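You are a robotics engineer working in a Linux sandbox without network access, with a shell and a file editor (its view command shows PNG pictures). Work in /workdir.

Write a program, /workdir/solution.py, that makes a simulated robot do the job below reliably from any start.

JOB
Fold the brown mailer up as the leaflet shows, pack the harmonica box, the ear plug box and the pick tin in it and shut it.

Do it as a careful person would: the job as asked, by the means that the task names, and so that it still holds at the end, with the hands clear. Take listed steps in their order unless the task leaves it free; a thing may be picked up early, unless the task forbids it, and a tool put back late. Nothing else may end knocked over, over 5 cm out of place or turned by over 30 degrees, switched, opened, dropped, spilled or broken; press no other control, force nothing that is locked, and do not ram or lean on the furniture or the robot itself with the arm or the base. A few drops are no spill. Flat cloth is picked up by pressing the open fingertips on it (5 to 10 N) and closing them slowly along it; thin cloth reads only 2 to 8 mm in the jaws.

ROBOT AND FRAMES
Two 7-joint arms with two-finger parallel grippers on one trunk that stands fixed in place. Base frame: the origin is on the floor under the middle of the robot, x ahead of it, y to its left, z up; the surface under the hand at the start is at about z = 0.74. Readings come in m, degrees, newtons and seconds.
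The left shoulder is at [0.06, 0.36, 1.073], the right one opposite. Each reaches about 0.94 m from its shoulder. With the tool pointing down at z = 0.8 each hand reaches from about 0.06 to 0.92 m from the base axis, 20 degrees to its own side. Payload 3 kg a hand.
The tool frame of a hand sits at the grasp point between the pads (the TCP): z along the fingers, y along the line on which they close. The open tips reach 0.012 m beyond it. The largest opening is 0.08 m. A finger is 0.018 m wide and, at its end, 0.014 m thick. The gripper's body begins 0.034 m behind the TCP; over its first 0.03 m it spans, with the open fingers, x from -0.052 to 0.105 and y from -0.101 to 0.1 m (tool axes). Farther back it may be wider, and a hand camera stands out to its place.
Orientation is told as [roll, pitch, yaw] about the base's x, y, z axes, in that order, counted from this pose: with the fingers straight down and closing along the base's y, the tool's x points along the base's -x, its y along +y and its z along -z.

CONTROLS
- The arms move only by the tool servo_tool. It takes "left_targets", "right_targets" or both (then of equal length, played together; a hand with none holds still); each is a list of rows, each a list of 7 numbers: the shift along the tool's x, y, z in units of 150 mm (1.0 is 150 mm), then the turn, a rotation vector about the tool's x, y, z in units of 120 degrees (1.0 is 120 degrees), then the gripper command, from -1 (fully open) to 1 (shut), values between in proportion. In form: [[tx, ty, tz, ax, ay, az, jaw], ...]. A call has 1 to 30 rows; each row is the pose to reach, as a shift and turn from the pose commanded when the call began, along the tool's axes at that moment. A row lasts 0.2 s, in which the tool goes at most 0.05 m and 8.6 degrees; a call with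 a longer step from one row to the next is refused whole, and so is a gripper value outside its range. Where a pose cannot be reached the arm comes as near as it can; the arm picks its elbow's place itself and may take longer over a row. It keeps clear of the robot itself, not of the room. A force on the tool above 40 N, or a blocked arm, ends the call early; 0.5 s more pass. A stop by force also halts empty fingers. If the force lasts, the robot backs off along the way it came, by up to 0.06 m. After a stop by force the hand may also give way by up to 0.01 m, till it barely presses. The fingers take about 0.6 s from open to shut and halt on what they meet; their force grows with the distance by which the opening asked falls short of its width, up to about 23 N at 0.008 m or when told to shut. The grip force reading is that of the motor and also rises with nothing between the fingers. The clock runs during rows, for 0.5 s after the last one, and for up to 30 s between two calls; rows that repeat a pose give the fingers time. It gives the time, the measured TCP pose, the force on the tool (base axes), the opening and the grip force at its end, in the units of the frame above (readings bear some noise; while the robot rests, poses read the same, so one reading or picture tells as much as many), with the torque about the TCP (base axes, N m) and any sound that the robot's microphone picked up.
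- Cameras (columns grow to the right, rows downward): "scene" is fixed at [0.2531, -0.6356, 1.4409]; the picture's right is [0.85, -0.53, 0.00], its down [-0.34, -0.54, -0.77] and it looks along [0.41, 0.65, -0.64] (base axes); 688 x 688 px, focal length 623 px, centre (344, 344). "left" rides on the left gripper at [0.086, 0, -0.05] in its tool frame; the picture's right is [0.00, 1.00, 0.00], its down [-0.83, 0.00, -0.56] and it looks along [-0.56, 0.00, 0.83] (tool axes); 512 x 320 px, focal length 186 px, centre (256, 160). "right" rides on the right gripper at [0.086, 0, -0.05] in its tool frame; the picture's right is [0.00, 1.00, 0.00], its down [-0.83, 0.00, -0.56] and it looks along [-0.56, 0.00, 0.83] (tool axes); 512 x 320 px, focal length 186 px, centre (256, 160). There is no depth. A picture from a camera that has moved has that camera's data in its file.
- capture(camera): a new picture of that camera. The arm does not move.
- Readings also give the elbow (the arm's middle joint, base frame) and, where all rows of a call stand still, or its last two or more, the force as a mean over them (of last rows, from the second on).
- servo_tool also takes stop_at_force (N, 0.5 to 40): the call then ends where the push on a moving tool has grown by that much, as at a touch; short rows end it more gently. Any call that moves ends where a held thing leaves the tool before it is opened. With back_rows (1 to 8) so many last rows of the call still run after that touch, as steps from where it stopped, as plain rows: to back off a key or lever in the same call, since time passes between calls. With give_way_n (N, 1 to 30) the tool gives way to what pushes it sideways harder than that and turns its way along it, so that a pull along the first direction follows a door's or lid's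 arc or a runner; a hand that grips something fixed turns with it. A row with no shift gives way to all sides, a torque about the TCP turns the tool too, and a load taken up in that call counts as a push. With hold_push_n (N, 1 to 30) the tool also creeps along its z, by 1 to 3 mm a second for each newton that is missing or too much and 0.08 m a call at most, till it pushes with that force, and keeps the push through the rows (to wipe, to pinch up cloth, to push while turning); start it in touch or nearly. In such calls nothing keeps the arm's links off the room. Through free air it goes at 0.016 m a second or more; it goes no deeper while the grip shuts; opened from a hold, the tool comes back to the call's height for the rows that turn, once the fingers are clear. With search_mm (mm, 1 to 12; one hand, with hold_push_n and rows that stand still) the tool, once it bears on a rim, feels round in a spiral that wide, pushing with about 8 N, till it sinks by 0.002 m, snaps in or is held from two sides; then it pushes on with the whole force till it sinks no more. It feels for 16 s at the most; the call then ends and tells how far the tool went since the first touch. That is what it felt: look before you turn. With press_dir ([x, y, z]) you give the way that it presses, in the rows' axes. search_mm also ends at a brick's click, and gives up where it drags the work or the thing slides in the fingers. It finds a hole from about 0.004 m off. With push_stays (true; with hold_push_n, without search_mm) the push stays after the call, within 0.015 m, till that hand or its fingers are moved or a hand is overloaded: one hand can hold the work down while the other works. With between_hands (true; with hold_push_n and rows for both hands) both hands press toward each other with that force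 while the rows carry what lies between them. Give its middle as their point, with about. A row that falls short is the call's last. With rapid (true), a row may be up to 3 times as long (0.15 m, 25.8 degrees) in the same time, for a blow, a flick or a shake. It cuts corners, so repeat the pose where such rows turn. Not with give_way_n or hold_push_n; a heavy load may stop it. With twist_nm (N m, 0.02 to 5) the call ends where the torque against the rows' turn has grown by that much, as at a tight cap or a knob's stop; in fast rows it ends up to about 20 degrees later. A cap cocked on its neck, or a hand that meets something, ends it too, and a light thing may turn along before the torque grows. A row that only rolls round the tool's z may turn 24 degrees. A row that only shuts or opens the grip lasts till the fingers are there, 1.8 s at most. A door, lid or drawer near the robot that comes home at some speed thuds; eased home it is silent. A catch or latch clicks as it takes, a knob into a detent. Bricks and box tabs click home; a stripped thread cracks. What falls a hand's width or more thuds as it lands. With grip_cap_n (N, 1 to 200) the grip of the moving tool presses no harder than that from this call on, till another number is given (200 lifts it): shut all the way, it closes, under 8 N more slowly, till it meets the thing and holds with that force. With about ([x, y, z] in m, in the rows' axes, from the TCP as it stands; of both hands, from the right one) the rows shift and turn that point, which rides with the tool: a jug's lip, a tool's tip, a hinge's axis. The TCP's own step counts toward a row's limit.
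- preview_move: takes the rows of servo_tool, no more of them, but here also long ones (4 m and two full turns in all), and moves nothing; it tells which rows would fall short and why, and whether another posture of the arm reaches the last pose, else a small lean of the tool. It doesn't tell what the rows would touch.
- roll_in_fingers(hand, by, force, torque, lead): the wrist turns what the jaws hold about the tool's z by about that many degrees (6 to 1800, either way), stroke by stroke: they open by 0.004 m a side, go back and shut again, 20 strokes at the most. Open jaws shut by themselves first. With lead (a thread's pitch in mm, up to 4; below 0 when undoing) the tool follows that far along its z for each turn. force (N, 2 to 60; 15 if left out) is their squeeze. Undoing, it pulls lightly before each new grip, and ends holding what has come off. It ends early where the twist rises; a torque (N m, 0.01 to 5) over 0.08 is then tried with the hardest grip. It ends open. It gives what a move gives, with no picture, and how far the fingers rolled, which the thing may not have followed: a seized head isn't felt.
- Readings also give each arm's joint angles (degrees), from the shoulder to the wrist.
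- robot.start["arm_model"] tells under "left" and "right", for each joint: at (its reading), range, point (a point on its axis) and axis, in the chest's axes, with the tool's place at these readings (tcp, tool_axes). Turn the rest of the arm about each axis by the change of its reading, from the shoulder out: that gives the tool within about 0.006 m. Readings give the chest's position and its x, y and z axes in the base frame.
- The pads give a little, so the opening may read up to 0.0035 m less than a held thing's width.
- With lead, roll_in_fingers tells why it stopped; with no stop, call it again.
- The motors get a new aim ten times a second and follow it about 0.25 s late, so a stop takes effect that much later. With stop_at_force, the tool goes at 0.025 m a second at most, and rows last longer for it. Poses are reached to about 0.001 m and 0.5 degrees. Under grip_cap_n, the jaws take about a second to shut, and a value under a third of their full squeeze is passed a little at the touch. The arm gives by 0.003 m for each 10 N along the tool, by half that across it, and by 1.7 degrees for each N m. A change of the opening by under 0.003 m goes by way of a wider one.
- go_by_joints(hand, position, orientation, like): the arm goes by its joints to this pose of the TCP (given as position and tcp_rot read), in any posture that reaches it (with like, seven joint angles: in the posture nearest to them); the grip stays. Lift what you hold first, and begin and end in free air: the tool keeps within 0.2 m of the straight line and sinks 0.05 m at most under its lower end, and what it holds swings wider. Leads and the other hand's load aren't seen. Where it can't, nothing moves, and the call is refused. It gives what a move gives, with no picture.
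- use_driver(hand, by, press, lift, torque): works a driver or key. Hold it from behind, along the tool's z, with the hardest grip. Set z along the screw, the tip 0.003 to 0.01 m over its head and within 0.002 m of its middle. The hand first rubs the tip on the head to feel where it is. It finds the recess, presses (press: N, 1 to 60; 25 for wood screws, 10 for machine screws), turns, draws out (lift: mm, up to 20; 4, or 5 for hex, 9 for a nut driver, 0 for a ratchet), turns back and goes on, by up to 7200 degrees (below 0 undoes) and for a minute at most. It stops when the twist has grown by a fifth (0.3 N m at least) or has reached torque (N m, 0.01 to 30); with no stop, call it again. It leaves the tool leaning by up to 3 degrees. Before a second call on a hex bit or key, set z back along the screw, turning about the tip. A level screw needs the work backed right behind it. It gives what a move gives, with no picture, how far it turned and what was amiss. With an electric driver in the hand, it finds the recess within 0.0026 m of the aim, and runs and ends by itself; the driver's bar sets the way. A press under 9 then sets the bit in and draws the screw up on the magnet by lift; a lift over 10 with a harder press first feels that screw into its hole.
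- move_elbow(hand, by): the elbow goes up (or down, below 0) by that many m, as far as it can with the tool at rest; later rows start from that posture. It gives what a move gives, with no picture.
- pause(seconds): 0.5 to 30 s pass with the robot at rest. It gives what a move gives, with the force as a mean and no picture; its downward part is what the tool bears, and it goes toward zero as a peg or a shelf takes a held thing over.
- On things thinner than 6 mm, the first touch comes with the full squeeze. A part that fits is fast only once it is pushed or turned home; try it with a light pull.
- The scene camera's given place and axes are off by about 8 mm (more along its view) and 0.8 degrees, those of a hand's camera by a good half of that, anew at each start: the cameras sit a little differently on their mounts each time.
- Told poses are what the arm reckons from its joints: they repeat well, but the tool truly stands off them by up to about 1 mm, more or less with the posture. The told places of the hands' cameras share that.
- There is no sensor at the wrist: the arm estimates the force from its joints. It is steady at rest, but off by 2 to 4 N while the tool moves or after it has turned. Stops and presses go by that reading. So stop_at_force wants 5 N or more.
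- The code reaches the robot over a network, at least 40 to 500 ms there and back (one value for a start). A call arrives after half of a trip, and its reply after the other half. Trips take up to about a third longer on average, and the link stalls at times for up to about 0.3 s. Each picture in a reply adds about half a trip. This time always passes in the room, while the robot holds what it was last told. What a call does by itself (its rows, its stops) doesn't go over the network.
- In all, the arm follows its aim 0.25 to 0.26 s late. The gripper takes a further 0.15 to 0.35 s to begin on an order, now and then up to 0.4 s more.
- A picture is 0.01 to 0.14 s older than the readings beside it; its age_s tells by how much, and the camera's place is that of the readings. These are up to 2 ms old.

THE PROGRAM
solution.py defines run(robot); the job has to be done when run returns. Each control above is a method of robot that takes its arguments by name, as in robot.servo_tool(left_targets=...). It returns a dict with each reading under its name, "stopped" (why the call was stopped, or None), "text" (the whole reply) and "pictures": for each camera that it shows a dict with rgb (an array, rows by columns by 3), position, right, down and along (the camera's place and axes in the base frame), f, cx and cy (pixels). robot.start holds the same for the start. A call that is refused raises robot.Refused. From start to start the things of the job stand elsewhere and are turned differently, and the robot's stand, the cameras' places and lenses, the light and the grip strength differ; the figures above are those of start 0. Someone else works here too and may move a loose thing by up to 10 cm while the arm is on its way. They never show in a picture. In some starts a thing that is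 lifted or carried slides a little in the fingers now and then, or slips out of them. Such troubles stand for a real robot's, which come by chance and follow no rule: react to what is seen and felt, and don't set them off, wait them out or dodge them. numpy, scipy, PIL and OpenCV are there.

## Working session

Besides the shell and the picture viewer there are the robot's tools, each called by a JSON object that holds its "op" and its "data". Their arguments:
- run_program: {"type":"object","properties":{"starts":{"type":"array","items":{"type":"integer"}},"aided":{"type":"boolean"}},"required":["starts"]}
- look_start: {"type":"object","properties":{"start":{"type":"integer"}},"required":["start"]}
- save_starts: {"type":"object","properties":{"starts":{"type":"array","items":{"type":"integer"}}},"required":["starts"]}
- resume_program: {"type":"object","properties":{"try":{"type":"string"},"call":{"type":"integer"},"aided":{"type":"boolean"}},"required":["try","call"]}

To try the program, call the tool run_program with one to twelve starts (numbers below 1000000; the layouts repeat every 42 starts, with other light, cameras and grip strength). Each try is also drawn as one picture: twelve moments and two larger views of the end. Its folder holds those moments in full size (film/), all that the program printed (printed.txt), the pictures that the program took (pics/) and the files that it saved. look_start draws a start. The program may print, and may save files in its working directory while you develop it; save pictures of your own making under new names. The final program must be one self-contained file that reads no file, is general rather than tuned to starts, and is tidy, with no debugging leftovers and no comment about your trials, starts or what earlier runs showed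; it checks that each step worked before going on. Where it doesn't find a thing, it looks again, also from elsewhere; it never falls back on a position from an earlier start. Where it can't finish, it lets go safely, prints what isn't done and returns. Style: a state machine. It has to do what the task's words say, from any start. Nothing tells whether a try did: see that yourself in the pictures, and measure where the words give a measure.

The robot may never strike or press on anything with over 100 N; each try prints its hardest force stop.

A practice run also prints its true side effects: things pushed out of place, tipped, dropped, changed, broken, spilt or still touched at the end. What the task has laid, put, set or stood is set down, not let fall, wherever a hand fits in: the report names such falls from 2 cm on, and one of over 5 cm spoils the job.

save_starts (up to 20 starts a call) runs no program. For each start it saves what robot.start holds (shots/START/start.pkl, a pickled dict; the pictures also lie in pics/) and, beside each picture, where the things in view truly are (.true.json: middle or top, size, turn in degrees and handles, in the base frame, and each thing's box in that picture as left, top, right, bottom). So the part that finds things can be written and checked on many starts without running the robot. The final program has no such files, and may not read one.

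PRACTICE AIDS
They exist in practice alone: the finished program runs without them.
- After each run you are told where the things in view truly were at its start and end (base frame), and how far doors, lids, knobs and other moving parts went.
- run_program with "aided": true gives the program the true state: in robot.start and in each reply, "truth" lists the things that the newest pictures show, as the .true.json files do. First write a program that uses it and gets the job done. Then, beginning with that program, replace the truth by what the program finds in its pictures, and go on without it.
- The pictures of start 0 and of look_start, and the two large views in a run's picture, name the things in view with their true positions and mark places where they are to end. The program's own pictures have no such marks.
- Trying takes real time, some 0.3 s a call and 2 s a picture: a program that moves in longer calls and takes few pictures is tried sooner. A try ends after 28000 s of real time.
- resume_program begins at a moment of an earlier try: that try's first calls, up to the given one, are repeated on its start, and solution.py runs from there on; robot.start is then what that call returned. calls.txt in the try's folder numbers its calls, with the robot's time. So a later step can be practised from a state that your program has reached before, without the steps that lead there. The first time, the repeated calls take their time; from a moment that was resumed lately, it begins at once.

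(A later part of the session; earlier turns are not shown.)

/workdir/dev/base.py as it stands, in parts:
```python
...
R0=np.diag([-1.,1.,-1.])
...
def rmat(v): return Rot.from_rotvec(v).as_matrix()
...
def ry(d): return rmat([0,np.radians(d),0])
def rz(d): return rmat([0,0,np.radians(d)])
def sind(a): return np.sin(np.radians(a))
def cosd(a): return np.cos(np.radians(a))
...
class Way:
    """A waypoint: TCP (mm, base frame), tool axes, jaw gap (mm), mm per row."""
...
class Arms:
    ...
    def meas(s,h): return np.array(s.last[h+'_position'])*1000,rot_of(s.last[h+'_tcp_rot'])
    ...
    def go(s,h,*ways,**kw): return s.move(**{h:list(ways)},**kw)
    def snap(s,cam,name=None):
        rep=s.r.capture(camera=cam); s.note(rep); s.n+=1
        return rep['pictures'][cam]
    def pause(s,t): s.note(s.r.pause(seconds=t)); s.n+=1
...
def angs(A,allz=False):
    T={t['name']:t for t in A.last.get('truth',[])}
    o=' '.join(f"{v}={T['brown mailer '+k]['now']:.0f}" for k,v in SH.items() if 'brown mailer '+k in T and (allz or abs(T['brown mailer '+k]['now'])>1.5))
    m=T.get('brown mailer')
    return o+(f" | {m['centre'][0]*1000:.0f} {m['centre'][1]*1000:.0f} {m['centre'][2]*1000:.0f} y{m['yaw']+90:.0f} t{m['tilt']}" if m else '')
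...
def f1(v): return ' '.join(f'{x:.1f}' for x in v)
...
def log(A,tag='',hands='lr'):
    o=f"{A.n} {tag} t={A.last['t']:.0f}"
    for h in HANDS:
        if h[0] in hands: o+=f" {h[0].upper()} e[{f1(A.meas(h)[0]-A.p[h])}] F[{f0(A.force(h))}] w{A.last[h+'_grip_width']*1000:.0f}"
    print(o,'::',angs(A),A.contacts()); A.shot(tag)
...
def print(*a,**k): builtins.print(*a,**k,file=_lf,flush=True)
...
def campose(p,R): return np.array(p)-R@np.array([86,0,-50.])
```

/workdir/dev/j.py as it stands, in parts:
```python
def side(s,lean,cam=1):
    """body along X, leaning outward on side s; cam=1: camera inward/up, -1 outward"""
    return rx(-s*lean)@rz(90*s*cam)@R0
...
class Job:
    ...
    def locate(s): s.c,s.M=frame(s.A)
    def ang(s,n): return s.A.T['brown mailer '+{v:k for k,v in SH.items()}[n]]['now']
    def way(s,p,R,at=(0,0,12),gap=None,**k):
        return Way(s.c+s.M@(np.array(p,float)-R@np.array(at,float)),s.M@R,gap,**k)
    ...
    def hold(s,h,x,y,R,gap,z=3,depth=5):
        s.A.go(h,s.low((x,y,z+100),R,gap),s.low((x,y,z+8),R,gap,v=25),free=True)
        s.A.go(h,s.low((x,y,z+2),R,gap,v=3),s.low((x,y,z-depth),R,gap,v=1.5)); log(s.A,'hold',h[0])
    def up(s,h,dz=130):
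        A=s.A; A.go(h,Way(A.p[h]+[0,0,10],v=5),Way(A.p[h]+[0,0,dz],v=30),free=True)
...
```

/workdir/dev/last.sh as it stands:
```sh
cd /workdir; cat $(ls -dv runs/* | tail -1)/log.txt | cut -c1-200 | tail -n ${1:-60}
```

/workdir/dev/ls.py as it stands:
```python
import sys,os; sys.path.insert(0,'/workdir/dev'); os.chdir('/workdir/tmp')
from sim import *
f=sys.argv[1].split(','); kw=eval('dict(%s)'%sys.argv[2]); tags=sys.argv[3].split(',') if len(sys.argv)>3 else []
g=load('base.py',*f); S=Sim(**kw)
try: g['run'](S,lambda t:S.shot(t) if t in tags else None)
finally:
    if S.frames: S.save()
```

```bash
cd /workdir && dev/last.sh 60
```

```text
['LT', 'LI'] 6 0 5 0
down g=80.0 Fg=0.0 th=0.1 r=72.5 s=-1.5 in[-20.9 3.3] du=-0.2 F[-2 10]
shut g=76.8 Fg=4.7 th=0.2 r=70.7 s=-1.3 in[-19.5 3.3] du=0.8 F[-1 9]
0 g=76.8 Fg=5.1 th=1.3 r=70.6 s=-1.5 in[-19.7 3.1] du=0.8 F[-1 8]
2 g=76.8 Fg=4.7 th=3.4 r=70.6 s=-1.6 in[-19.8 2.7] du=0.8 F[-2 10]
5 g=76.8 Fg=4.2 th=6.6 r=70.7 s=-1.5 in[-19.7 2.4] du=0.8 F[-0 8]
8 g=76.4 Fg=4.2 th=10.2 r=70.7 s=-1.6 in[-19.4 2.3] du=0.6 F[-0 8]
11 g=76.0 Fg=5.8 th=13.9 r=70.6 s=-1.5 in[-19.3 2.4] du=0.6 F[-0 8]
14 g=75.6 Fg=5.2 th=17.6 r=70.4 s=-1.3 in[-19.3 2.4] du=0.6 F[2 8]
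17 g=75.2 Fg=4.7 th=21.4 r=70.5 s=-1.3 in[-19.0 2.5] du=0.6 F[1 8]
20 g=74.4 Fg=6.5 th=25.2 r=70.3 s=-1.3 in[-18.8 2.7] du=0.6 F[2 8]
24 g=73.6 Fg=4.7 th=29.7 r=70.4 s=-1.2 in[-18.3 2.8] du=0.6 F[1 7]
28 g=72.0 Fg=4.3 th=34.3 r=70.4 s=-1.0 in[-17.2 2.8] du=0.1 F[1 7]
32 g=70.4 Fg=4.4 th=39.0 r=70.6 s=-1.2 in[-16.0 3.1] du=-0.4 F[3 8]
36 g=68.8 Fg=3.6 th=43.5 r=70.4 s=-1.0 in[-15.1 3.2] du=-0.3 F[1 7]
['FW'] 7 0 5 0.1
down g=79.6 Fg=0.0 th=0.1 r=74.5 s=-1.1 in[-18.6 3.3] du=-0.1 F[3 12]
shut g=75.6 Fg=5.5 th=0.0 r=73.2 s=-0.9 in[-15.9 3.2] du=-0.6 F[3 12]
0 g=74.8 Fg=6.9 th=0.9 r=73.1 s=-0.8 in[-15.2 3.1] du=-1.6 F[4 10]
2 g=74.8 Fg=6.2 th=2.9 r=73.2 s=-0.8 in[-15.1 2.7] du=-1.8 F[5 9]
NOTE 28 ['stopped in row 3 (left hand): the force on the tool passed its limit at 40 N (the readings']
5 g=72.0 Fg=0.0 th=0.8 r=73.3 s=2.3 in[-12.2 3.1] du=-3.3 F[-0 1]
8 g=53.6 Fg=0.9 th=0.8 r=57.0 s=9.5 in[-9.7 2.9] du=1.0 F[-2 7]
['TF'] 200 70 5 0.1
NOTE 33 ['left hand OOR: row 11 (row 11: the arm is stretched; short by 0.019 m and 5.0 degrees)']
```

```bash
cd /workdir && cat > dev/k.py <<'E'
class Job(Job):
    def pinch(s,h,H,az,L,yaw,top=42,cap=7,depth=5,t0=-1.6,hov=.6,push=0,gend=34,k=4):
        A=s.A; u=np.array([cosd(az),sind(az),0]); ax=np.cross(u,[0,0,1]); Rv=rz(yaw)@R0; sg=np.sign(Rv[:,1]@u)
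        R=lambda t:rmat(ax*np.radians(t))@Rv
        P=np.array([*H,0])+u*(L-93.5); gap=lambda:A.last[h+'_grip_width']*1000
        W=lambda z,t,g,d=0,**k:s.way(P+u*(d-push)+[0,0,z],R(t),at=(0,-sg*(g/2+13.5),12),**k)
        A.go(h,W(40,t0,80,8,gap=80),W(11,t0,80,8,v=25),free=True)
        A.go(h,W(6,t0,80,8,v=3),W(3.5+hov,t0,80,8,v=1),W(3.5+hov,t0,80,v=2),W(3.5-depth,t0,80,v=1.2))
        A.go(h,Way(gap=0,rows=1),grip_cap_n=cap)
        gs=[gap()]; d=(80-gap())/2; tp=t0
        for t in (0,2,5,8,11,14,17,20,24,28,32,36,39,42):
            if t>top: break
            r=A.go(h,*[W(3.5-depth-np.interp(x,[t0,2],[0,1]),x,gap(),d) for x in np.linspace(tp,t,k+1)[1:]]); tp=t; gs.append(gap())
            ok=gs[-2]-gs[-1]<3.5 and not r['stopped']
            if not ok: break
        print(' g',f1(gs),angs(A))
        if ok and top>30:
            g=gap()
            A.go(h,*[W(-1,top,x,d,gap=x) for x in np.linspace(g-4,gend,9)],Way(rows=2),grip_cap_n=200); log(A,'closed',h[0])
            A.go(h,*[W(np.interp(x,[gend,80],[0,1]),top,x,d,gap=x) for x in np.linspace(gend+5,80,7)],Way(rows=2)); log(A,'opened',h[0])
            A.go(h,W(8,top,80,d,v=3),Way(W(8,top,80,d).p-s.M@R(top)[:,2]*30,v=8),W(90,0,80,v=20),free=True)
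        else:
            A.go(h,W(8,tp,80,d,v=3,gap=80),Way(rows=3),W(40,0,80,v=20),free=True,grip_cap_n=200)
        s.locate()
        return ok
    def front(s,h='left',y=0,top=128):
        A=s.A; Rv=rz(-90)@R0; a0=s.ang('FW')
        def G(a,r,d,g=None,**k): return s.way((-49-r*cosd(a),y,1.5+r*sind(a)),ry(d-90)@Rv,at=(0,0,3),gap=g,**k)
        A.go(h,G(a0+10,110,60,40),G(a0,60,60,v=15),free=True)
        A.go(h,Way(gap=3+18*np.tan(np.radians(60-a0)),rows=2),G(60,60,60,0,rows=3),Way(rows=3)); log(A,'grip',h[0]); a0=60
        for a in (90,top,80):
            A.go(h,*[G(b,60,b) for b in np.linspace(a0,a,8)]); log(A,f'fw{a}',h[0]); a0=a
        A.go(h,Way(A.p[h]+[0,0,5]),Way(A.p[h]+[540-s.c[0],20,5],v=15),Way(A.p[h]+[540-s.c[0],20,0],v=2))
        A.go(h,Way(gap=50,rows=3)); s.up(h,60); log(A,'rel',h[0]); s.locate()
E
cat > dev/e15.py <<'E'
def run(robot,shot=None):
    J=Job(robot); A=J.A
    Rd=ry(30)@R0
    def look(): A.go('left',Way(campose(J.c+J.M@[-60,0,200],Rd),Rd),free=True); A.snap('left')
    A.go('right',Way([450,-300,1050],R0,0)); look(); J.locate()
    for kw in (dict(),dict(),dict(cap=5.5),dict(cap=9),dict(depth=3.5),dict(depth=3.5,cap=5.5),dict(t0=-1),dict(t0=-1,cap=9,depth=6.5),dict(push=-3)):
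        print(kw,end=''); J.pinch('left',(-49,35),180,73.5,-90,top=11,**kw)
    for i in range(3):
        if J.pinch('left',(-49,35),180,73.5,-90): J.front(y=25); break
E
cat dev/base.py dev/j.py dev/k.py dev/e15.py > solution.py
cat > dev/last.sh <<'E'
cd /workdir; for d in $(ls -dv runs/* | tail -${2:-1}); do echo == $d; cat $d/log.txt | cut -c1-${3:-170} | tail -n ${1:-60}; done
E
```

```text
(no output)
```

{"op": "run_program", "data": {"starts": [7,1], "aided": true}}

```text
start 7: the program ran to its end; ended at 237 s after 102 calls; force stops 4, the hardest at 40 N; side effects: none; picture: runs/024_start7/film.png
truly, at the start (base frame, m): brown mailer middle [0.61, 0.136, 0.741], turned -91.0 degrees; harmonica box middle [0.559, -0.185, 0.751], turned -11.0 degrees; brown mailer inside top [0.614, 0.136, 0.743], turned -91.0 degrees; ear plug box middle [0.47, -0.102, 0.749], turned 80.0 degrees; pick tin middle [0.672, -0.17, 0.748], turned -82.0 degrees; brown mailer left front ear middle [0.527, 0.243, 0.741], turned to -0.0 degrees (shut 90.0, open 0.0); folded blue baby shirt middle [0.595, -0.345, 0.77], turned -89.0 degrees; brown mailer left outer wall middle [0.612, 0.261, 0.741], turned to -0.0 degrees (shut 90.0, open 0.0); brown mailer front wall middle [0.525, 0.137, 0.741], turned to -0.0 degrees (shut 90.0, open 0.0); brown mailer left wall top middle [0.612, 0.301, 0.741], turned to 0.0 degrees (shut 90.0, open 0.0); folded grey baby shirt middle [0.603, -0.342, 0.75], turned -91.0 degrees; mailer leaflet middle [0.825, -0.285, 0.873], turned -89.0 degrees; brown mailer left inner wall middle [0.612, 0.34, 0.741], turned to 0.0 degrees (shut 90.0, open 0.0); brown mailer left back ear middle [0.695, 0.242, 0.741],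 turned to 0.0 degrees (shut 90.0, open 0.0); brown mailer back wall middle [0.696, 0.135, 0.741], turned to -0.0 degrees (shut 90.0, open 0.0); brown mailer right inner wall middle [0.609, -0.068, 0.741], turned to 0.0 degrees (shut 90.0, open 0.0)
truly, at the end (base frame, m): brown mailer middle [0.64, 0.129, 0.742], turned -91.0 degrees; harmonica box middle [0.559, -0.185, 0.751], turned -11.0 degrees; brown mailer inside top [0.644, 0.129, 0.743], turned -91.0 degrees; ear plug box middle [0.47, -0.102, 0.749], turned 80.0 degrees; pick tin middle [0.672, -0.17, 0.748], turned -82.0 degrees; brown mailer front wall middle [0.555, 0.131, 0.742], turned to 0.2 degrees (shut 90.0, open 0.0); brown mailer left front ear middle [0.558, 0.238, 0.742], turned to 0.1 degrees (shut 90.0, open 0.0); brown mailer left outer wall middle [0.643, 0.254, 0.742], turned to 0.0 degrees (shut 90.0, open 0.0); brown mailer right front ear middle [0.554, 0.025, 0.742], turned to 0.0 degrees (shut 90.0, open 0.0); brown mailer left wall top middle [0.643, 0.294, 0.742], turned to -0.0 degrees (shut 90.0, open 0.0); brown mailer back wall middle [0.726, 0.128, 0.742], turned to -0.0 degrees (shut 90.0, open 0.0); brown mailer left back ear middle [0.726, 0.234, 0.742], turned to 0.3 degrees (shut 90.0, open 0.0); brown mailer right outer wall middle [0.637, 0.004, 0.742], turned to 0.1 degrees (shut 90.0, open 0.0); brown mailer left inner wall middle [0.644, 0.333, 0.742], turned to 0.0 degrees (shut 90.0, open 0.0); brown mailer right wall top middle [0.637, -0.035, 0.742], turned to -0.0 degrees (shut 90.0, open 0.0); brown mailer right back ear middle [0.722, 0.021, 0.742], turned to 0.4 degrees (shut 90.0, open 0.0)
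truly, parts that move: brown mailer left front ear turns from 90 (shut) to 0 (open) degrees: -0 at the start, -0 to 0.1 on the way, 0.1 at the end; brown mailer left outer wall turns from 90 (shut) to 0 (open) degrees: -0 at the start, -0 to 0.2 on the way, 0 at the end; brown mailer front wall turns from 90 (shut) to 0 (open) degrees: -0 at the start, -0 to 13.3 on the way, 0.2 at the end; brown mailer left wall top turns from 90 (shut) to 0 (open) degrees: 0 at the start, 0 to 0 on the way, -0 at the end; brown mailer left inner wall turns from 90 (shut) to 0 (open) degrees: 0 at the start, 0 to 0 on the way, 0 at the end; brown mailer left back ear turns from 90 (shut) to 0 (open) degrees: 0 at the start, 0 to 0.3 on the way, 0.3 at the end; brown mailer back wall turns from 90 (shut) to 0 (open) degrees: -0 at the start, -0 to -0 on the way, -0 at the end; brown mailer right inner wall turns from 90 (shut) to 0 (open) degrees: 0 at the start, 0 to 0 on the way, 0 at the end

start 1: the program ran to its end; ended at 238 s after 97 calls; force stops 3, the hardest at 40 N; side effects: none; picture: runs/024_start1/film.png
truly, at the start (base frame, m): brown mailer middle [0.528, 0.211, 0.741], turned -94.0 degrees; harmonica box middle [0.567, -0.143, 0.751], turned -15.0 degrees; brown mailer inside top [0.532, 0.21, 0.743], turned -94.0 degrees; ear plug box middle [0.426, -0.072, 0.749], turned 8.0 degrees; pick tin middle [0.629, 0.036, 0.748], turned 16.0 degrees; mailer leaflet middle [0.799, -0.225, 0.873], turned -90.0 degrees; folded blue baby shirt middle [0.545, -0.295, 0.77], turned -89.0 degrees; folded grey baby shirt middle [0.553, -0.292, 0.75], turned -91.0 degrees; brown mailer left back ear middle [0.619, 0.311, 0.741], turned to 0.0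 degrees (shut 90.0, open 0.0); brown mailer left outer wall middle [0.537, 0.335, 0.741], turned to -0.0 degrees (shut 90.0, open 0.0); brown mailer left wall top middle [0.539, 0.375, 0.741], turned to -0.0 degrees (shut 90.0, open 0.0); brown mailer left inner wall middle [0.542, 0.414, 0.741], turned to -0.0 degrees (shut 90.0, open 0.0); brown mailer left lid wing middle [0.703, 0.302, 0.741], turned to 0.0 degrees (shut 90.0, open 0.0); brown mailer back wall middle [0.614, 0.205, 0.741], turned to -0.0 degrees (shut 90.0, open 0.0); brown mailer left front ear middle [0.452, 0.323, 0.741], turned to -0.0 degrees (shut 90.0, open 0.0); brown mailer lid middle [0.697, 0.199, 0.741], turned to -0.0 degrees (shut 90.0, open 0.0)
truly, at the end (base frame, m): brown mailer middle [0.532, 0.207, 0.742], turned -94.0 degrees; harmonica box middle [0.567, -0.143, 0.751], turned -15.0 degrees; brown mailer inside top [0.536, 0.207, 0.743], turned -94.0 degrees; ear plug box middle [0.426, -0.072, 0.749], turned 8.0 degrees; pick tin middle [0.629, 0.036, 0.748], turned 16.0 degrees; brown mailer front wall middle [0.447, 0.213, 0.742], turned to 1.0 degrees (shut 90.0, open 0.0); brown mailer left front ear middle [0.455, 0.319, 0.742], turned to 0.3 degrees (shut 90.0, open 0.0); brown mailer left outer wall middle [0.54, 0.332, 0.742], turned to 0.2 degrees (shut 90.0, open 0.0); brown mailer right front ear middle [0.441, 0.107, 0.742], turned to 0.0 degrees (shut 90.0, open 0.0); brown mailer left wall top middle [0.543, 0.372, 0.742], turned to -0.0 degrees (shut 90.0, open 0.0); brown mailer back wall middle [0.617, 0.201, 0.742], turned to -0.0 degrees (shut 90.0, open 0.0); brown mailer right outer wall middle [0.523, 0.082, 0.742], turned to 0.2 degrees (shut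 90.0, open 0.0); brown mailer left back ear middle [0.623, 0.308, 0.742], turned to 0.2 degrees (shut 90.0, open 0.0); brown mailer left inner wall middle [0.546, 0.41, 0.742], turned to -0.0 degrees (shut 90.0, open 0.0); brown mailer right wall top middle [0.52, 0.043, 0.742], turned to -0.0 degrees (shut 90.0, open 0.0); brown mailer right back ear middle [0.608, 0.095, 0.742], turned to 0.5 degrees (shut 90.0, open 0.0)
truly, parts that move: brown mailer left back ear turns from 90 (shut) to 0 (open) degrees: 0 at the start, 0 to 0.3 on the way, 0.2 at the end; brown mailer left outer wall turns from 90 (shut) to 0 (open) degrees: -0 at the start, -0 to 0.2 on the way, 0.2 at the end; brown mailer left wall top turns from 90 (shut) to 0 (open) degrees: -0 at the start, -0.1 to -0 on the way, -0 at the end; brown mailer left inner wall turns from 90 (shut) to 0 (open) degrees: -0 at the start, -0 to -0 on the way, -0 at the end; brown mailer left lid wing turns from 90 (shut) to 0 (open) degrees: 0 at the start, 0 to 0 on the way, 0 at the end; brown mailer back wall turns from 90 (shut) to 0 (open) degrees: -0 at the start, -0 to -0 on the way, -0 at the end; brown mailer left front ear turns from 90 (shut) to 0 (open) degrees: -0 at the start, -0 to 0.3 on the way, 0.3 at the end; brown mailer lid turns from 90 (shut) to 0 (open) degrees: -0 at the start, -0 to -0 on the way, -0 at the end
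```

```bash
cd /workdir && dev/last.sh 40 2
```

```text
== runs/024_start1
{} g 78.3 78.0 77.7 77.1 33.9  | 517 212 741 y-3 t0
{} g 78.3 78.0 78.0 77.7 77.7 67.6  | 518 211 741 y-4 t0
{'cap': 5.5} g 77.7 77.7 77.4 77.4 77.1 66.7  | 518 211 741 y-4 t0
{'cap': 9}NOTE 33 ['stopped in row 3 (left hand): the force on the tool passed its limit at 40 N (the readings']
 g 76.3 78.0  | 525 210 742 y-4 t0
{'depth': 3.5} g 77.4 76.6 76.3 75.7 50.8  | 520 210 741 y-3 t0
{'depth': 3.5, 'cap': 5.5}NOTE 46 ['stopped in row 4 (left hand): the force on the tool passed its limit at 40 N (the readings']
 g 73.7 71.6  | 529 209 742 y-4 t0
{'t0': -1} g 78.6 78.6 78.6 78.3 64.7  | 527 209 741 y-4 t0
{'t0': -1, 'cap': 9, 'depth': 6.5} g 79.2 79.2 78.9 78.9 78.6 66.4  | 530 208 741 y-4 t0
{'push': -3} g 75.1 74.8 74.5 74.2 74.2 60.3  | 530 208 741 y-4 t0
 g 77.7 77.4 77.1 76.3 76.3 59.7  | 528 209 741 y-4 t0
 g 78.6 78.6 78.6 77.7 77.7 47.3  | 524 208 742 y-4 t0
NOTE 96 ['stopped in row 3 (left hand): the force on the tool passed its limit at 40 N (the readings']
 g 78.0 77.7 75.4  | 532 207 742 y-4 t0
== runs/024_start7
{} g 79.2 78.8 78.4 77.6 77.2 60.4  | 609 136 741 y0 t0
NOTE 12 ['stopped in row 3 (left hand): the force on the tool passed its limit at 40 N (the readings']
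{} g 76.8 76.4 76.4 76.4 76.0 76.0 FW=13 | 615 135 741 y-1 t0
{'cap': 5.5} g 78.4 78.4 78.4 77.6 58.8  | 612 135 741 y0 t0
{'cap': 9} g 78.0 76.4 76.4 76.4 76.0 55.6  | 615 133 741 y0 t0
{'depth': 3.5}NOTE 43 ['stopped in row 4 (left hand): the force on the tool passed its limit at 40 N (the readings']
 g 75.6 74.8 72.0  | 623 133 742 y-1 t0
{'depth': 3.5, 'cap': 5.5} g 78.4 75.6 72.0 FW=3 | 630 132 741 y-1 t0
{'t0': -1} g 79.6 79.6 79.2 78.4 78.0 67.2  | 632 132 741 y-1 t0
{'t0': -1, 'cap': 9, 'depth': 6.5} g 78.4 78.4 78.4 78.0 78.0 77.6 FW=13 | 635 131 741 y-1 t0
{'push': -3} g 74.4 74.0 74.0 74.0 73.2 72.8 FW=12 | 636 131 741 y-1 t0
NOTE 85 ['stopped in row 2 (left hand): the force on the tool passed its limit at 40 N (the readings']
 g 78.8 78.8 78.8 78.4 77.6 75.6  | 640 130 741 y-1 t0
NOTE 91 ['stopped in row 4 (left hand): the force on the tool passed its limit at 40 N (the readings']
 g 78.4 78.0 75.2  | 643 130 741 y-1 t0
 g 76.8 76.4 76.4 75.6 75.6 75.2 36.4  | 637 130 742 y-1 t0
```

```bash
cd /workdir && cat > dev/e16.py <<'E'
def run(robot,shot=None):
    J=Job(robot); A=J.A; s=J; h='left'
    Rd=ry(30)@R0
    def look(): A.go('left',Way(campose(J.c+J.M@[30,60,260],Rd),Rd),free=True); A.snap('left'); J.locate()
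    A.go('right',Way([450,-300,1050],R0,0)); look()
    gap=lambda:A.last[h+'_grip_width']*1000
    def st(t): print(t,f'g={gap():.1f} Fg={A.last[h+"_grasp_force"]}',angs(A))
    def grab(x,y,g,cap=200):
        J.locate(); R=rz(-90)@R0; print('grab',x,y,cap)
        A.go(h,s.way((x,y,60),R,gap=g),s.way((x,y,8),R,v=25),free=True)
        A.go(h,s.way((x,y,3),R,v=3),s.way((x,y,-2),R,v=1)); z=A.meas(h)[0][2]-752; print('z',z)
        A.go(h,s.way((x,y,z+.5),R,v=1),Way(rows=1)); A.go(h,Way(gap=0,rows=2),grip_cap_n=cap); st('shut')
        A.go(h,s.way((x,y,4),R,v=2),s.way((x-20,y,4),R,v=5),s.way((x-20,y,4),rz(10)@R,w=2)); st('drag')
        A.go(h,s.way((x,y,4),R,v=5,w=2)); st('back')
        A.go(h,s.way((x,y,30),R,v=5)); st('up30')
        A.go(h,s.way((x,y,60),R,v=5)); st('up60')
        A.go(h,s.way((x,y,60),ry(10)@R,w=2)); st('tilt')
        A.pause(10); st('wait')
        A.go(h,s.way((x,y,2),R,v=5,w=2)); st('down'); A.go(h,Way(gap=g,rows=2)); J.up(h,40)
    grab(166.5,108,80); grab(166.5,108,80,12); grab(166.5,103,80); grab(0,249,30)
E
cat dev/base.py dev/j.py dev/k.py dev/e16.py > solution.py
```

```text
(no output)
```

{"op": "run_program", "data": {"starts": [7], "aided": true}}

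```text
start 7: the program ran to its end; ended at 140 s after 55 calls; force stops 0; side effects: none; picture: runs/025_start7/film.png
truly, at the start (base frame, m): brown mailer middle [0.61, 0.136, 0.741], turned -91.0 degrees; harmonica box middle [0.559, -0.185, 0.751], turned -11.0 degrees; brown mailer inside top [0.614, 0.136, 0.743], turned -91.0 degrees; ear plug box middle [0.47, -0.102, 0.749], turned 80.0 degrees; pick tin middle [0.672, -0.17, 0.748], turned -82.0 degrees; brown mailer left front ear middle [0.527, 0.243, 0.741], turned to -0.0 degrees (shut 90.0, open 0.0); folded blue baby shirt middle [0.595, -0.345, 0.77], turned -89.0 degrees; brown mailer left outer wall middle [0.612, 0.261, 0.741], turned to -0.0 degrees (shut 90.0, open 0.0); brown mailer front wall middle [0.525, 0.137, 0.741], turned to -0.0 degrees (shut 90.0, open 0.0); brown mailer left wall top middle [0.612, 0.301, 0.741], turned to 0.0 degrees (shut 90.0, open 0.0); folded grey baby shirt middle [0.603, -0.342, 0.75], turned -91.0 degrees; mailer leaflet middle [0.825, -0.285, 0.873], turned -89.0 degrees; brown mailer left inner wall middle [0.612, 0.34, 0.741], turned to 0.0 degrees (shut 90.0, open 0.0); brown mailer left back ear middle [0.695, 0.242, 0.741], turned to 0.0 degrees (shut 90.0, open 0.0); brown mailer back wall middle [0.696, 0.135, 0.741], turned to -0.0 degrees (shut 90.0, open 0.0); brown mailer right inner wall middle [0.609, -0.068, 0.741], turned to 0.0 degrees (shut 90.0, open 0.0)
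truly, at the end (base frame, m): brown mailer middle [0.57, 0.119, 0.742], turned -89.0 degrees; harmonica box middle [0.559, -0.185, 0.751], turned -11.0 degrees; brown mailer inside top [0.574, 0.119, 0.743], turned -89.0 degrees; ear plug box middle [0.47, -0.102, 0.749], turned 80.0 degrees; pick tin middle [0.672, -0.17, 0.748], turned -82.0 degrees; brown mailer left inner wall middle [0.566, 0.322, 0.742], turned to -0.0 degrees (shut 90.0, open 0.0); brown mailer left wall top middle [0.567, 0.283, 0.742], turned to -0.0 degrees (shut 90.0, open 0.0); brown mailer left outer wall middle [0.567, 0.244, 0.742], turned to 0.0 degrees (shut 90.0, open 0.0); brown mailer left front ear middle [0.484, 0.223, 0.742], turned to 0.1 degrees (shut 90.0, open 0.0); brown mailer left back ear middle [0.652, 0.227, 0.742], turned to 0.1 degrees (shut 90.0, open 0.0); brown mailer left lid wing middle [0.736, 0.225, 0.741], turned to -0.0 degrees (shut 90.0, open 0.0); brown mailer front wall middle [0.485, 0.117, 0.742], turned to 0.0 degrees (shut 90.0, open 0.0); brown mailer back wall middle [0.655, 0.12, 0.742], turned to -0.0 degrees (shut 90.0, open 0.0); brown mailer lid middle [0.739, 0.122, 0.741], turned to 0.0 degrees (shut 90.0, open 0.0); folded blue baby shirt middle [0.595, -0.345, 0.77], turned -89.0 degrees; folded grey baby shirt middle [0.603, -0.342, 0.75], turned -91.0 degrees
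truly, parts that move: brown mailer left front ear turns from 90 (shut) to 0 (open) degrees: -0 at the start, -0 to 0.1 on the way, 0.1 at the end; brown mailer left outer wall turns from 90 (shut) to 0 (open) degrees: -0 at the start, -0 to 0.1 on the way, 0 at the end; brown mailer front wall turns from 90 (shut) to 0 (open) degrees: -0 at the start, -0 to -0 on the way, 0 at the end; brown mailer left wall top turns from 90 (shut) to 0 (open) degrees: 0 at the start, 0 to 0 on the way, -0 at the end; brown mailer left inner wall turns from 90 (shut) to 0 (open) degrees: 0 at the start, 0 to 0 on the way, -0 at the end; brown mailer left back ear turns from 90 (shut) to 0 (open) degrees: 0 at the start, 0 to 0.2 on the way, 0.1 at the end; brown mailer back wall turns from 90 (shut) to 0 (open) degrees: -0 at the start, -0 to -0 on the way, -0 at the end; brown mailer right inner wall turns from 90 (shut) to 0 (open) degrees: 0 at the start, 0 to 0 on the way, 0 at the end
```

```bash
cd /workdir && dev/last.sh 60
```

```text
== runs/025_start7
grab 166.5 108 200
z 1.7000000000000455
shut g=0.0 Fg=18.5  | 600 140 742 y-3 t0
drag g=0.0 Fg=18.9  | 598 138 742 y-2 t0
back g=0.0 Fg=18.7  | 598 138 742 y-2 t0
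up30 g=0.0 Fg=19.2  | 598 138 742 y-2 t0
up60 g=0.0 Fg=18.7  | 598 138 742 y-2 t0
tilt g=0.0 Fg=19.0  | 598 138 742 y-2 t0
wait g=0.0 Fg=18.6  | 598 138 742 y-2 t0
down g=0.0 Fg=18.4  | 598 138 742 y-2 t0
grab 166.5 108 12
z 2.0
shut g=0.0 Fg=2.1  | 583 134 742 y-1 t0
drag g=0.0 Fg=2.3  | 582 134 742 y-1 t0
back g=0.0 Fg=2.8  | 582 134 742 y-1 t0
up30 g=0.0 Fg=1.6  | 582 134 742 y-1 t0
up60 g=0.0 Fg=2.6  | 582 134 742 y-1 t0
tilt g=0.0 Fg=2.5  | 582 134 742 y-1 t0
wait g=0.0 Fg=2.5  | 582 134 742 y-1 t0
down g=0.0 Fg=2.3  | 582 134 742 y-1 t0
grab 166.5 103 200
z 2.0
shut g=0.0 Fg=17.6  | 567 128 742 y1 t0
drag g=0.0 Fg=18.1  | 566 128 742 y1 t0
back g=0.0 Fg=18.1  | 567 128 742 y1 t0
up30 g=0.0 Fg=17.9  | 567 128 742 y1 t0
up60 g=0.0 Fg=18.1  | 567 128 742 y1 t0
tilt g=0.0 Fg=17.9  | 567 128 742 y1 t0
wait g=0.0 Fg=18.0  | 567 128 742 y1 t0
down g=0.0 Fg=17.8  | 567 128 742 y1 t0
grab 0 249 200
z 0.2999999999999545
shut g=0.0 Fg=18.7  | 570 119 742 y1 t0
drag g=0.0 Fg=18.8  | 570 119 742 y1 t0
back g=0.0 Fg=18.9  | 570 119 742 y1 t0
up30 g=0.0 Fg=18.7  | 570 119 742 y1 t0
up60 g=0.0 Fg=19.1  | 570 119 742 y1 t0
tilt g=0.0 Fg=19.0  | 570 119 742 y1 t0
wait g=0.0 Fg=18.4  | 570 119 742 y1 t0
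down g=0.0 Fg=18.5  | 570 119 742 y1 t0
```

```bash
cd /workdir && cat > dev/k.py <<'E'
class Job(Job):
    def front(s,h='right',o='left',y=-35,t0=2.6,press=8,itf=3.5,dbg=True):
        A=s.A; Rv=rz(90)@R0; sg=np.sign(-Rv[0,1])
        s.hold(o,150,y+10,side(1,20,-1),40,depth=press-3)
        def L(x,z,lean=t0,g=80,**k): return s.way((x,y,z),ry(-lean)@Rv,at=(0,sg*g/2,12),gap=g,**k)
        A.go(h,L(-135,60),L(-135,8,v=25),free=True)
        A.go(h,L(-133,3,v=3),L(-133,-1.5,v=1)); z=-1.5+A.meas(h)[0][2]-A.p[h][2]; print('z',z)
        A.go(h,L(-133,z+.2,v=1),L(-126,z+.2,v=3),L(-119,z+.2,v=1)); log(A,'touch')
        arc=lambda a,r,**k:L(-49-r*cosd(a)-.7*sind(a),z+.9+r*sind(a)-.7*cosd(a),**k)
        ap=0
        for a in (4,10,20,30,40,50):
            A.go(h,*[arc(b,73.4-itf-b/50) for b in np.linspace(ap,a,5)[1:]]); ap=a; log(A,f'a{a}')
        for a,r in ((55,66),(60,62),(70,54),(80,50)):
            A.go(h,arc(a,r,v=3)); log(A,f'a{a}')
        def G(a,r,d,g=None,**k): return s.way((-49-r*cosd(a),y,1.5+r*sind(a)),ry(d-90)@Rv,gap=g,**k)
        A.go(h,G(70,50,70,rows=4),Way(gap=0,rows=3)); log(A,'grip'); s.up(o,150); a0=70
        for a in (100,130,80):
            A.go(h,*[G(b,50,b) for b in np.linspace(a0,a,8)]); log(A,f'fw{a}',h[0]); a0=a
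        A.go(h,Way(A.p[h]+[0,0,15]),Way(A.p[h]+[540-s.c[0],20,15],v=15)); log(A,'carry'); A.go(h,Way(A.p[h]+[0,0,-15],v=3))
        A.go(h,Way(gap=50,rows=3)); s.up(h,60); log(A,'rel',h[0]); s.locate()
E
cat > dev/e15.py <<'E'
def run(robot,shot=None):
    J=Job(robot); A=J.A
    if shot: A.shot=shot
    Rd=ry(30)@R0
    def look(): A.go('left',Way(campose(J.c+J.M@[-60,0,200],Rd),Rd),free=True); A.snap('left')
    A.go('right',Way([450,-300,1050],R0,0)); look(); J.locate()
    J.front()
E
cat dev/base.py dev/j.py dev/k.py dev/e15.py > solution.py;  python3 dev/ls.py j.py,k.py,e15.py "start=7" 2>&1 | cut -c1-220 | head -30
```

```text
5 hold t=8 L e[-0.0 0.4 4.8] F[-0 -3 18] w40 ::  | 610 136 742 y-1 t0 BW~l.tipm:5 LID~l.tipp:9 LID~l.tipm:5
z 0.19783363734131854
8 touch t=16 L e[0.8 0.9 4.8] F[5 0 17] w40 R e[-2.1 -0.1 -0.0] F[-14 -0 -0] w81 ::  | 611 136 742 y-1 t0 BW~l.tipm:5 LID~l.tipp:9 LID~l.tipm:5 r.tipp~table:6 FW~r.tipp:14
9 a4 t=17 L e[0.8 0.9 4.8] F[5 0 17] w40 R e[-1.8 -0.1 0.1] F[-12 -0 0] w81 :: FW=4 | 611 136 742 y-1 t0 FW~r.tipp:14 BW~l.tipm:5 LID~l.tipp:7 LID~l.tipm:5
10 a10 t=18 L e[0.8 0.9 4.8] F[5 0 17] w40 R e[-1.8 -0.1 0.3] F[-12 -0 1] w81 :: FW=8 | 612 136 742 y-1 t1 FW~r.tipp:14 BW~l.tipm:5 LID~l.tipp:7 LID~l.tipm:5
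11 a20 t=20 L e[0.7 0.9 4.8] F[4 0 17] w40 R e[-1.6 -0.0 0.5] F[-11 -0 2] w81 :: FW=18 | 612 136 741 y-1 t0 FW~r.tipp:16 BW~l.tipm:5 LID~l.tipp:7 LID~l.tipm:5
12 a30 t=21 L e[0.5 0.9 4.8] F[3 0 17] w40 R e[0.1 -0.0 0.1] F[-0 -0 -0] w80 :: FW=7 | 612 136 742 y-1 t0 FW~r.tipp:16 BW~l.tipm:5 LID~l.tipp:7 LID~l.tipm:5
13 a40 t=22 L e[0.3 0.9 4.8] F[2 0 17] w40 R e[-0.0 -0.0 0.0] F[-0 0 0] w80 :: FW=7 | 612 136 742 y-1 t0 BW~l.tipm:5 LID~l.tipp:8 LID~l.tipm:5
14 a50 t=23 L e[0.1 0.9 4.8] F[1 0 17] w40 R e[0.0 -0.1 -0.0] F[-0 0 0] w80 :: FW=7 | 612 136 742 y-1 t0 BW~l.tipm:5 LID~l.tipp:8 LID~l.tipm:4
15 a55 t=24 L e[0.4 0.9 4.8] F[2 0 17] w40 R e[-0.6 -0.0 -0.3] F[-4 -0 -1] w80 :: FW=7 | 612 136 742 y-1 t0 BW~l.tipm:5 LID~l.tipp:14 LID~l.tipm:4 l.body~r.body:5
16 a60 t=25 L e[2.2 1.0 5.3] F[14 0 19] w39 R e[-2.5 -0.0 0.6] F[-16 -0 1] w80 :: FW=7 | 612 136 742 y-1 t0 BW~l.tipm:1 LID~l.tipp:20 LID~l.tipm:2 l.body~r.body:16
17 a70 t=26 L e[5.1 1.2 6.4] F[32 0 22] w39 R e[-5.7 -0.1 2.9] F[-36 -0 8] w80 :: FW=7 | 613 136 742 y-1 t0 LID~l.tipp:29 l.body~r.body:36
NOTE 18 ['stopped in row 1 (right hand): force; commanded pose']
18 a80 t=26 L e[3.2 1.2 5.7] F[20 1 20] w41 R e[0.0 0.0 0.0] F[-16 -1 -2] w80 :: FW=7 | 612 136 742 y-1 t0 LID~l.tipp:31 l.body~r.body:40
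19 grip t=29 L e[0.3 0.9 4.8] F[2 0 17] w40 R e[2.2 0.5 0.9] F[0 -0 0] w-2 :: FW=7 | 612 136 742 y-1 t0 LID~l.tipp:18 l.body~r.body:15 BW~l.tipm:8 LID~l.tipm:5
21 fw100 t=32 R e[2.2 0.2 0.3] F[0 -0 0] w-2 :: FW=7 | 612 136 741 y-1 t0 BW~l.tipm:5 LID~l.tipp:8 LID~l.tipm:4
NOTE 22 ['stopped in row 5 (right hand): force; commanded pose']
22 fw130 t=33 R e[0.0 0.0 0.0] F[-6 0 -0] w-2 :: FW=7 | 612 136 741 y-1 t0 l.wrist~r.l7:9 l.body~r.l7:40
NOTE 23 ['stopped in row 2 (right hand): force; commanded pose']
23 fw80 t=34 R e[0.0 0.0 0.0] F[-5 0 0] w-2 :: FW=7 | 612 136 741 y-1 t0 l.body~r.l7:40 l.wrist~r.l7:7
24 carry t=36 L e[-0.0 0.0 -0.0] F[-0 -0 -0] w40 R e[1.4 0.2 2.3] F[-0 0 -0] w-2 :: FW=7 | 612 136 741 y-1 t0 l.body~r.l7:15 l.body~r.pilot:20
27 rel t=39 R e[0.5 0.0 0.2] F[0 -0 0] w50 :: FW=7 | 612 136 741 y-1 t0 
```

{"op": "run_program", "data": {"starts": [7], "aided": true}}

```text
start 7: the program ran to its end; ended at 27 s after 13 calls; force stops 0; side effects: mailer back is still touched; mailer lid is still touched; picture: runs/026_start7/film.png
truly, at the start (base frame, m): brown mailer middle [0.61, 0.136, 0.741], turned -91.0 degrees; harmonica box middle [0.559, -0.185, 0.751], turned -11.0 degrees; brown mailer inside top [0.614, 0.136, 0.743], turned -91.0 degrees; ear plug box middle [0.47, -0.102, 0.749], turned 80.0 degrees; pick tin middle [0.672, -0.17, 0.748], turned -82.0 degrees; brown mailer left front ear middle [0.527, 0.243, 0.741], turned to -0.0 degrees (shut 90.0, open 0.0); folded blue baby shirt middle [0.595, -0.345, 0.77], turned -89.0 degrees; brown mailer left outer wall middle [0.612, 0.261, 0.741], turned to -0.0 degrees (shut 90.0, open 0.0); brown mailer front wall middle [0.525, 0.137, 0.741], turned to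 -0.0 degrees (shut 90.0, open 0.0); brown mailer left wall top middle [0.612, 0.301, 0.741], turned to 0.0 degrees (shut 90.0, open 0.0); folded grey baby shirt middle [0.603, -0.342, 0.75], turned -91.0 degrees; mailer leaflet middle [0.825, -0.285, 0.873], turned -89.0 degrees; brown mailer left inner wall middle [0.612, 0.34, 0.741], turned to 0.0 degrees (shut 90.0, open 0.0); brown mailer left back ear middle [0.695, 0.242, 0.741], turned to 0.0 degrees (shut 90.0, open 0.0); brown mailer back wall middle [0.696, 0.135, 0.741], turned to -0.0 degrees (shut 90.0, open 0.0); brown mailer right inner wall middle [0.609, -0.068, 0.741], turned to 0.0 degrees (shut 90.0, open 0.0)
truly, at the end (base frame, m): brown mailer middle [0.617, 0.136, 0.742], turned -90.0 degrees; harmonica box middle [0.559, -0.185, 0.751], turned -11.0 degrees; brown mailer inside top [0.621, 0.136, 0.743], turned -90.0 degrees; ear plug box middle [0.47, -0.102, 0.749], turned 80.0 degrees; pick tin middle [0.672, -0.17, 0.748], turned -82.0 degrees; brown mailer lid middle [0.786, 0.135, 0.741], turned to 0.2 degrees (shut 90.0, open 0.0); brown mailer front wall middle [0.532, 0.137, 0.742], turned to -0.1 degrees (shut 90.0, open 0.0); brown mailer back wall middle [0.703, 0.136, 0.742], turned to -0.3 degrees (shut 90.0, open 0.0); brown mailer right lid wing middle [0.785, 0.032, 0.742], turned to 0.1 degrees (shut 90.0, open 0.0); brown mailer right front ear middle [0.532, 0.03, 0.742], turned to 0.0 degrees (shut 90.0, open 0.0); brown mailer tuck flap middle [0.866, 0.135, 0.742], turned to 0.0 degrees (shut 90.0, open 0.0); brown mailer right back ear middle [0.7, 0.029, 0.742], turned to 0.1 degrees (shut 90.0, open 0.0); brown mailer right outer wall middle [0.616, 0.011, 0.742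], turned to -0.1 degrees (shut 90.0, open 0.0); brown mailer left lid wing middle [0.786, 0.239, 0.742], turned to 0.1 degrees (shut 90.0, open 0.0); brown mailer left back ear middle [0.701, 0.242, 0.742], turned to 0.0 degrees (shut 90.0, open 0.0); brown mailer left front ear middle [0.533, 0.243, 0.742], turned to -0.0 degrees (shut 90.0, open 0.0)
truly, parts that move: brown mailer left front ear turns from 90 (shut) to 0 (open) degrees: -0 at the start, -0 to -0 on the way, -0 at the end; brown mailer left outer wall turns from 90 (shut) to 0 (open) degrees: -0 at the start, -0 to -0 on the way, -0 at the end; brown mailer front wall turns from 90 (shut) to 0 (open) degrees: -0 at the start, -0.1 to 4.3 on the way, -0.1 at the end; brown mailer left wall top turns from 90 (shut) to 0 (open) degrees: 0 at the start, 0 to 0 on the way, 0 at the end; brown mailer left inner wall turns from 90 (shut) to 0 (open) degrees: 0 at the start, 0 to 0 on the way, 0 at the end; brown mailer left back ear turns from 90 (shut) to 0 (open) degrees: 0 at the start, 0 to 0 on the way, 0 at the end; brown mailer back wall turns from 90 (shut) to 0 (open) degrees: -0 at the start, -0.3 to 7 on the way, -0.3 at the end; brown mailer right inner wall turns from 90 (shut) to 0 (open) degrees: 0 at the start, 0 to 0 on the way, 0 at the end
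```

```bash
cd /workdir && dev/last.sh 60
```

```text
== runs/026_start7
5 hold t=10 L e[1.2 -0.3 4.9] F[-3 -4 12] w40 ::  | 611 136 742 y-1 t0 
z 0.49783363734127306
8 touch t=19 L e[1.7 -0.0 4.8] F[2 -6 12] w40 R e[-1.7 0.4 0.2] F[-4 -2 2] w80 ::  | 612 136 741 y-1 t0 
9 a4 t=21 L e[1.9 0.1 4.8] F[2 -6 12] w40 R e[-1.4 0.6 -0.5] F[-4 -3 -1] w80 ::  | 612 136 743 y-1 t1 
10 a10 t=22 L e[2.0 0.1 4.8] F[3 -6 12] w39 R e[-1.7 0.4 -0.3] F[-4 -2 -0] w80 :: BW=2 | 612 136 746 y0 t3 
11 a20 t=24 L e[2.9 0.2 5.0] F[4 -5 11] w39 R e[-2.5 0.5 -0.8] F[-6 -3 1] w80 :: FW=2 BW=4 LID=2 | 614 136 749 y0 t6 
12 a30 t=25 L e[3.3 0.5 5.0] F[5 -4 10] w39 R e[-3.4 1.2 -0.4] F[-8 -3 1] w80 :: FW=4 BW=7 LID=2 | 617 136 751 y0 t9 
NOTE 13 ['right hand OOR: row 4 (row 4: the arm would meet the other arm; short by 0.006 m and 0.0 d']
```

```bash
cd /workdir && cat > dev/k.py <<'E'
class Job(Job):
    def pinch(s,h,H,az,L,yaw,top=40,cap=6,depth=5,t0=-1.8,hov=.6,g0=80,gend=None,k=4,m=3):
        A=s.A; u=np.array([cosd(az),sind(az),0]); ax=np.cross(u,[0,0,1]); Rv=rz(yaw)@R0; sg=np.sign(Rv[:,1]@u); t0=t0*80/g0
        R=lambda t:rmat(ax*np.radians(t))@Rv
        P=np.array([*H,0])+u*(L+m-g0-13.5); gap=lambda:A.last[h+'_grip_width']*1000
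        W=lambda z,t,g,d=0,**k:s.way(P+u*d+[0,0,z],R(t),at=(0,-sg*(g/2+13.5),12),**k)
        A.go(h,W(90,t0,g0,gap=g0),W(11,t0,g0,v=25),free=True)
        A.go(h,W(6,t0,g0,v=3),W(3.5-depth,t0,g0,v=1.2))
        A.go(h,Way(gap=0,rows=1),grip_cap_n=cap)
        gs=[gap()]; d=(g0-gap())/2; tp=t0
        for t in (0,2,5,8,11,14,17,20,23,26,29,32,35,38,40):
            if t>top: break
            r=A.go(h,*[W(3.5-depth-np.interp(x,[t0,2],[0,1]),x,gap(),d) for x in np.linspace(tp,t,k+1)[1:]]); tp=t; gs.append(gap())
            ok=gs[-2]-gs[-1]<4.5 and not r['stopped']
            if not ok: break
        print(' g',f1(gs),angs(A))
        A.go(h,W(8,tp,80,d,v=3,gap=80),Way(rows=3),W(90,0,80,v=20),free=True,grip_cap_n=200)
        s.locate()
        return ok
E
cat > dev/e15.py <<'E'
def run(robot,shot=None):
    J=Job(robot); A=J.A
    Rd=ry(30)@R0
    A.go('right',Way([450,-300,1050],R0,0))
    for h,sd in (('left',1),('right',-1)):
        A.go(h,Way(campose(J.c+J.M@[20,sd*120,200],Rd),Rd),free=True); A.snap(h); J.locate()
        J.pinch(h,(175,sd*77.2),90*sd,63.3,0,g0=74)
        J.pinch(h,(80,sd*84.8),90*sd,44.2,0,g0=55)
        J.pinch(h,(22,sd*168.1),90*sd,71.2,0,g0=80,m=2)
        J.pinch(h,(-80,sd*84.8),90*sd,44.2,0,g0=55)
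        A.go(h,Way([450,sd*400,1050],R0,0))
E
cat dev/base.py dev/j.py dev/k.py dev/e15.py > solution.py
```

```text
(no output)
```

{"op": "run_program", "data": {"starts": [7], "aided": true}}

```text
start 7: the program ran to its end; ended at 120 s after 57 calls; force stops 0; side effects: none; picture: runs/027_start7/film.png
truly, at the start (base frame, m): brown mailer middle [0.61, 0.136, 0.741], turned -91.0 degrees; harmonica box middle [0.559, -0.185, 0.751], turned -11.0 degrees; brown mailer inside top [0.614, 0.136, 0.743], turned -91.0 degrees; ear plug box middle [0.47, -0.102, 0.749], turned 80.0 degrees; pick tin middle [0.672, -0.17, 0.748], turned -82.0 degrees; brown mailer left front ear middle [0.527, 0.243, 0.741], turned to -0.0 degrees (shut 90.0, open 0.0); folded blue baby shirt middle [0.595, -0.345, 0.77], turned -89.0 degrees; brown mailer left outer wall middle [0.612, 0.261, 0.741], turned to -0.0 degrees (shut 90.0, open 0.0); brown mailer front wall middle [0.525, 0.137, 0.741], turned to -0.0 degrees (shut 90.0, open 0.0); brown mailer left wall top middle [0.612, 0.301, 0.741], turned to 0.0 degrees (shut 90.0, open 0.0); folded grey baby shirt middle [0.603, -0.342, 0.75], turned -91.0 degrees; mailer leaflet middle [0.825, -0.285, 0.873], turned -89.0 degrees; brown mailer left inner wall middle [0.612, 0.34, 0.741], turned to 0.0 degrees (shut 90.0, open 0.0); brown mailer left back ear middle [0.695, 0.242, 0.741], turned to 0.0 degrees (shut 90.0, open 0.0); brown mailer back wall middle [0.696, 0.135, 0.741], turned to -0.0 degrees (shut 90.0, open 0.0); brown mailer right inner wall middle [0.609, -0.068, 0.741], turned to 0.0 degrees (shut 90.0, open 0.0)
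truly, at the end (base frame, m): brown mailer middle [0.612, 0.118, 0.741], turned -90.0 degrees; harmonica box middle [0.559, -0.185, 0.751], turned -11.0 degrees; brown mailer inside top [0.616, 0.118, 0.743], turned -90.0 degrees; ear plug box middle [0.47, -0.102, 0.749], turned 80.0 degrees; pick tin middle [0.672, -0.17, 0.748], turned -82.0 degrees; brown mailer right back ear middle [0.695, 0.011, 0.742], turned to 0.1 degrees (shut 90.0, open 0.0); brown mailer right outer wall middle [0.611, -0.007, 0.742], turned to 0.0 degrees (shut 90.0, open 0.0); brown mailer right wall top middle [0.61, -0.047, 0.742], turned to 0.0 degrees (shut 90.0, open 0.0); brown mailer right inner wall middle [0.61, -0.086, 0.742], turned to 0.0 degrees (shut 90.0, open 0.0); brown mailer right lid wing middle [0.779, 0.013, 0.742], turned to 0.5 degrees (shut 90.0, open 0.0); brown mailer back wall middle [0.697, 0.117, 0.741], turned to -0.0 degrees (shut 90.0, open 0.0); brown mailer right front ear middle [0.527, 0.012, 0.742], turned to 0.2 degrees (shut 90.0, open 0.0); brown mailer lid middle [0.781, 0.117, 0.741], turned to 0.0 degrees (shut 90.0, open 0.0); brown mailer front wall middle [0.526, 0.119, 0.741], turned to 0.0 degrees (shut 90.0, open 0.0); brown mailer tuck flap middle [0.861, 0.116, 0.742], turned to 0.1 degrees (shut 90.0, open 0.0); brown mailer left back ear middle [0.696, 0.224, 0.743], turned to 3.9 degrees (shut 90.0, open 0.0)
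truly, parts that move: brown mailer left front ear turns from 90 (shut) to 0 (open) degrees: -0 at the start, -0 to 16.2 on the way, 0.9 at the end; brown mailer left outer wall turns from 90 (shut) to 0 (open) degrees: -0 at the start, -0.1 to -0 on the way, 0 at the end; brown mailer front wall turns from 90 (shut) to 0 (open) degrees: -0 at the start, -0 to 0.1 on the way, 0 at the end; brown mailer left wall top turns from 90 (shut) to 0 (open) degrees: 0 at the start, 0 to 14.3 on the way, 0.2 at the end; brown mailer left inner wall turns from 90 (shut) to 0 (open) degrees: 0 at the start, -0.1 to 29.8 on the way, 10.7 at the end; brown mailer left back ear turns from 90 (shut) to 0 (open) degrees: 0 at the start, 0 to 16.4 on the way, 3.9 at the end; brown mailer back wall turns from 90 (shut) to 0 (open) degrees: -0 at the start, -0 to -0 on the way, -0 at the end; brown mailer right inner wall turns from 90 (shut) to 0 (open) degrees: 0 at the start, 0 to 0 on the way, 0 at the end
```

```bash
cd /workdir && dev/last.sh 60
```

```text
== runs/027_start7
 g 67.6 67.2 67.2 66.8 66.4 65.6 65.6 64.4 64.0 42.4 LW=7 | 611 138 742 y0 t0
 g 51.6 51.2 51.2 50.8 50.8 50.4 48.0 25.6 LBE=4 LW=7 | 610 137 742 y-1 t0
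 g 76.4 76.4 76.0 76.0 75.6 75.6 75.2 74.8 74.4 74.0 73.6 72.4 72.0 70.8 54.8 LBE=4 LI=11 LW=7 | 610 129 741 y-1 t0
 g 51.6 51.2 51.2 50.8 50.4 50.4 36.0 LBE=4 LI=11 LW=7 | 611 128 741 y-2 t0
NOTE 57 ['right hand OOR: row 11 (row 11: the arm is stretched; short by 0.01 m and 1.0 degrees)']
```

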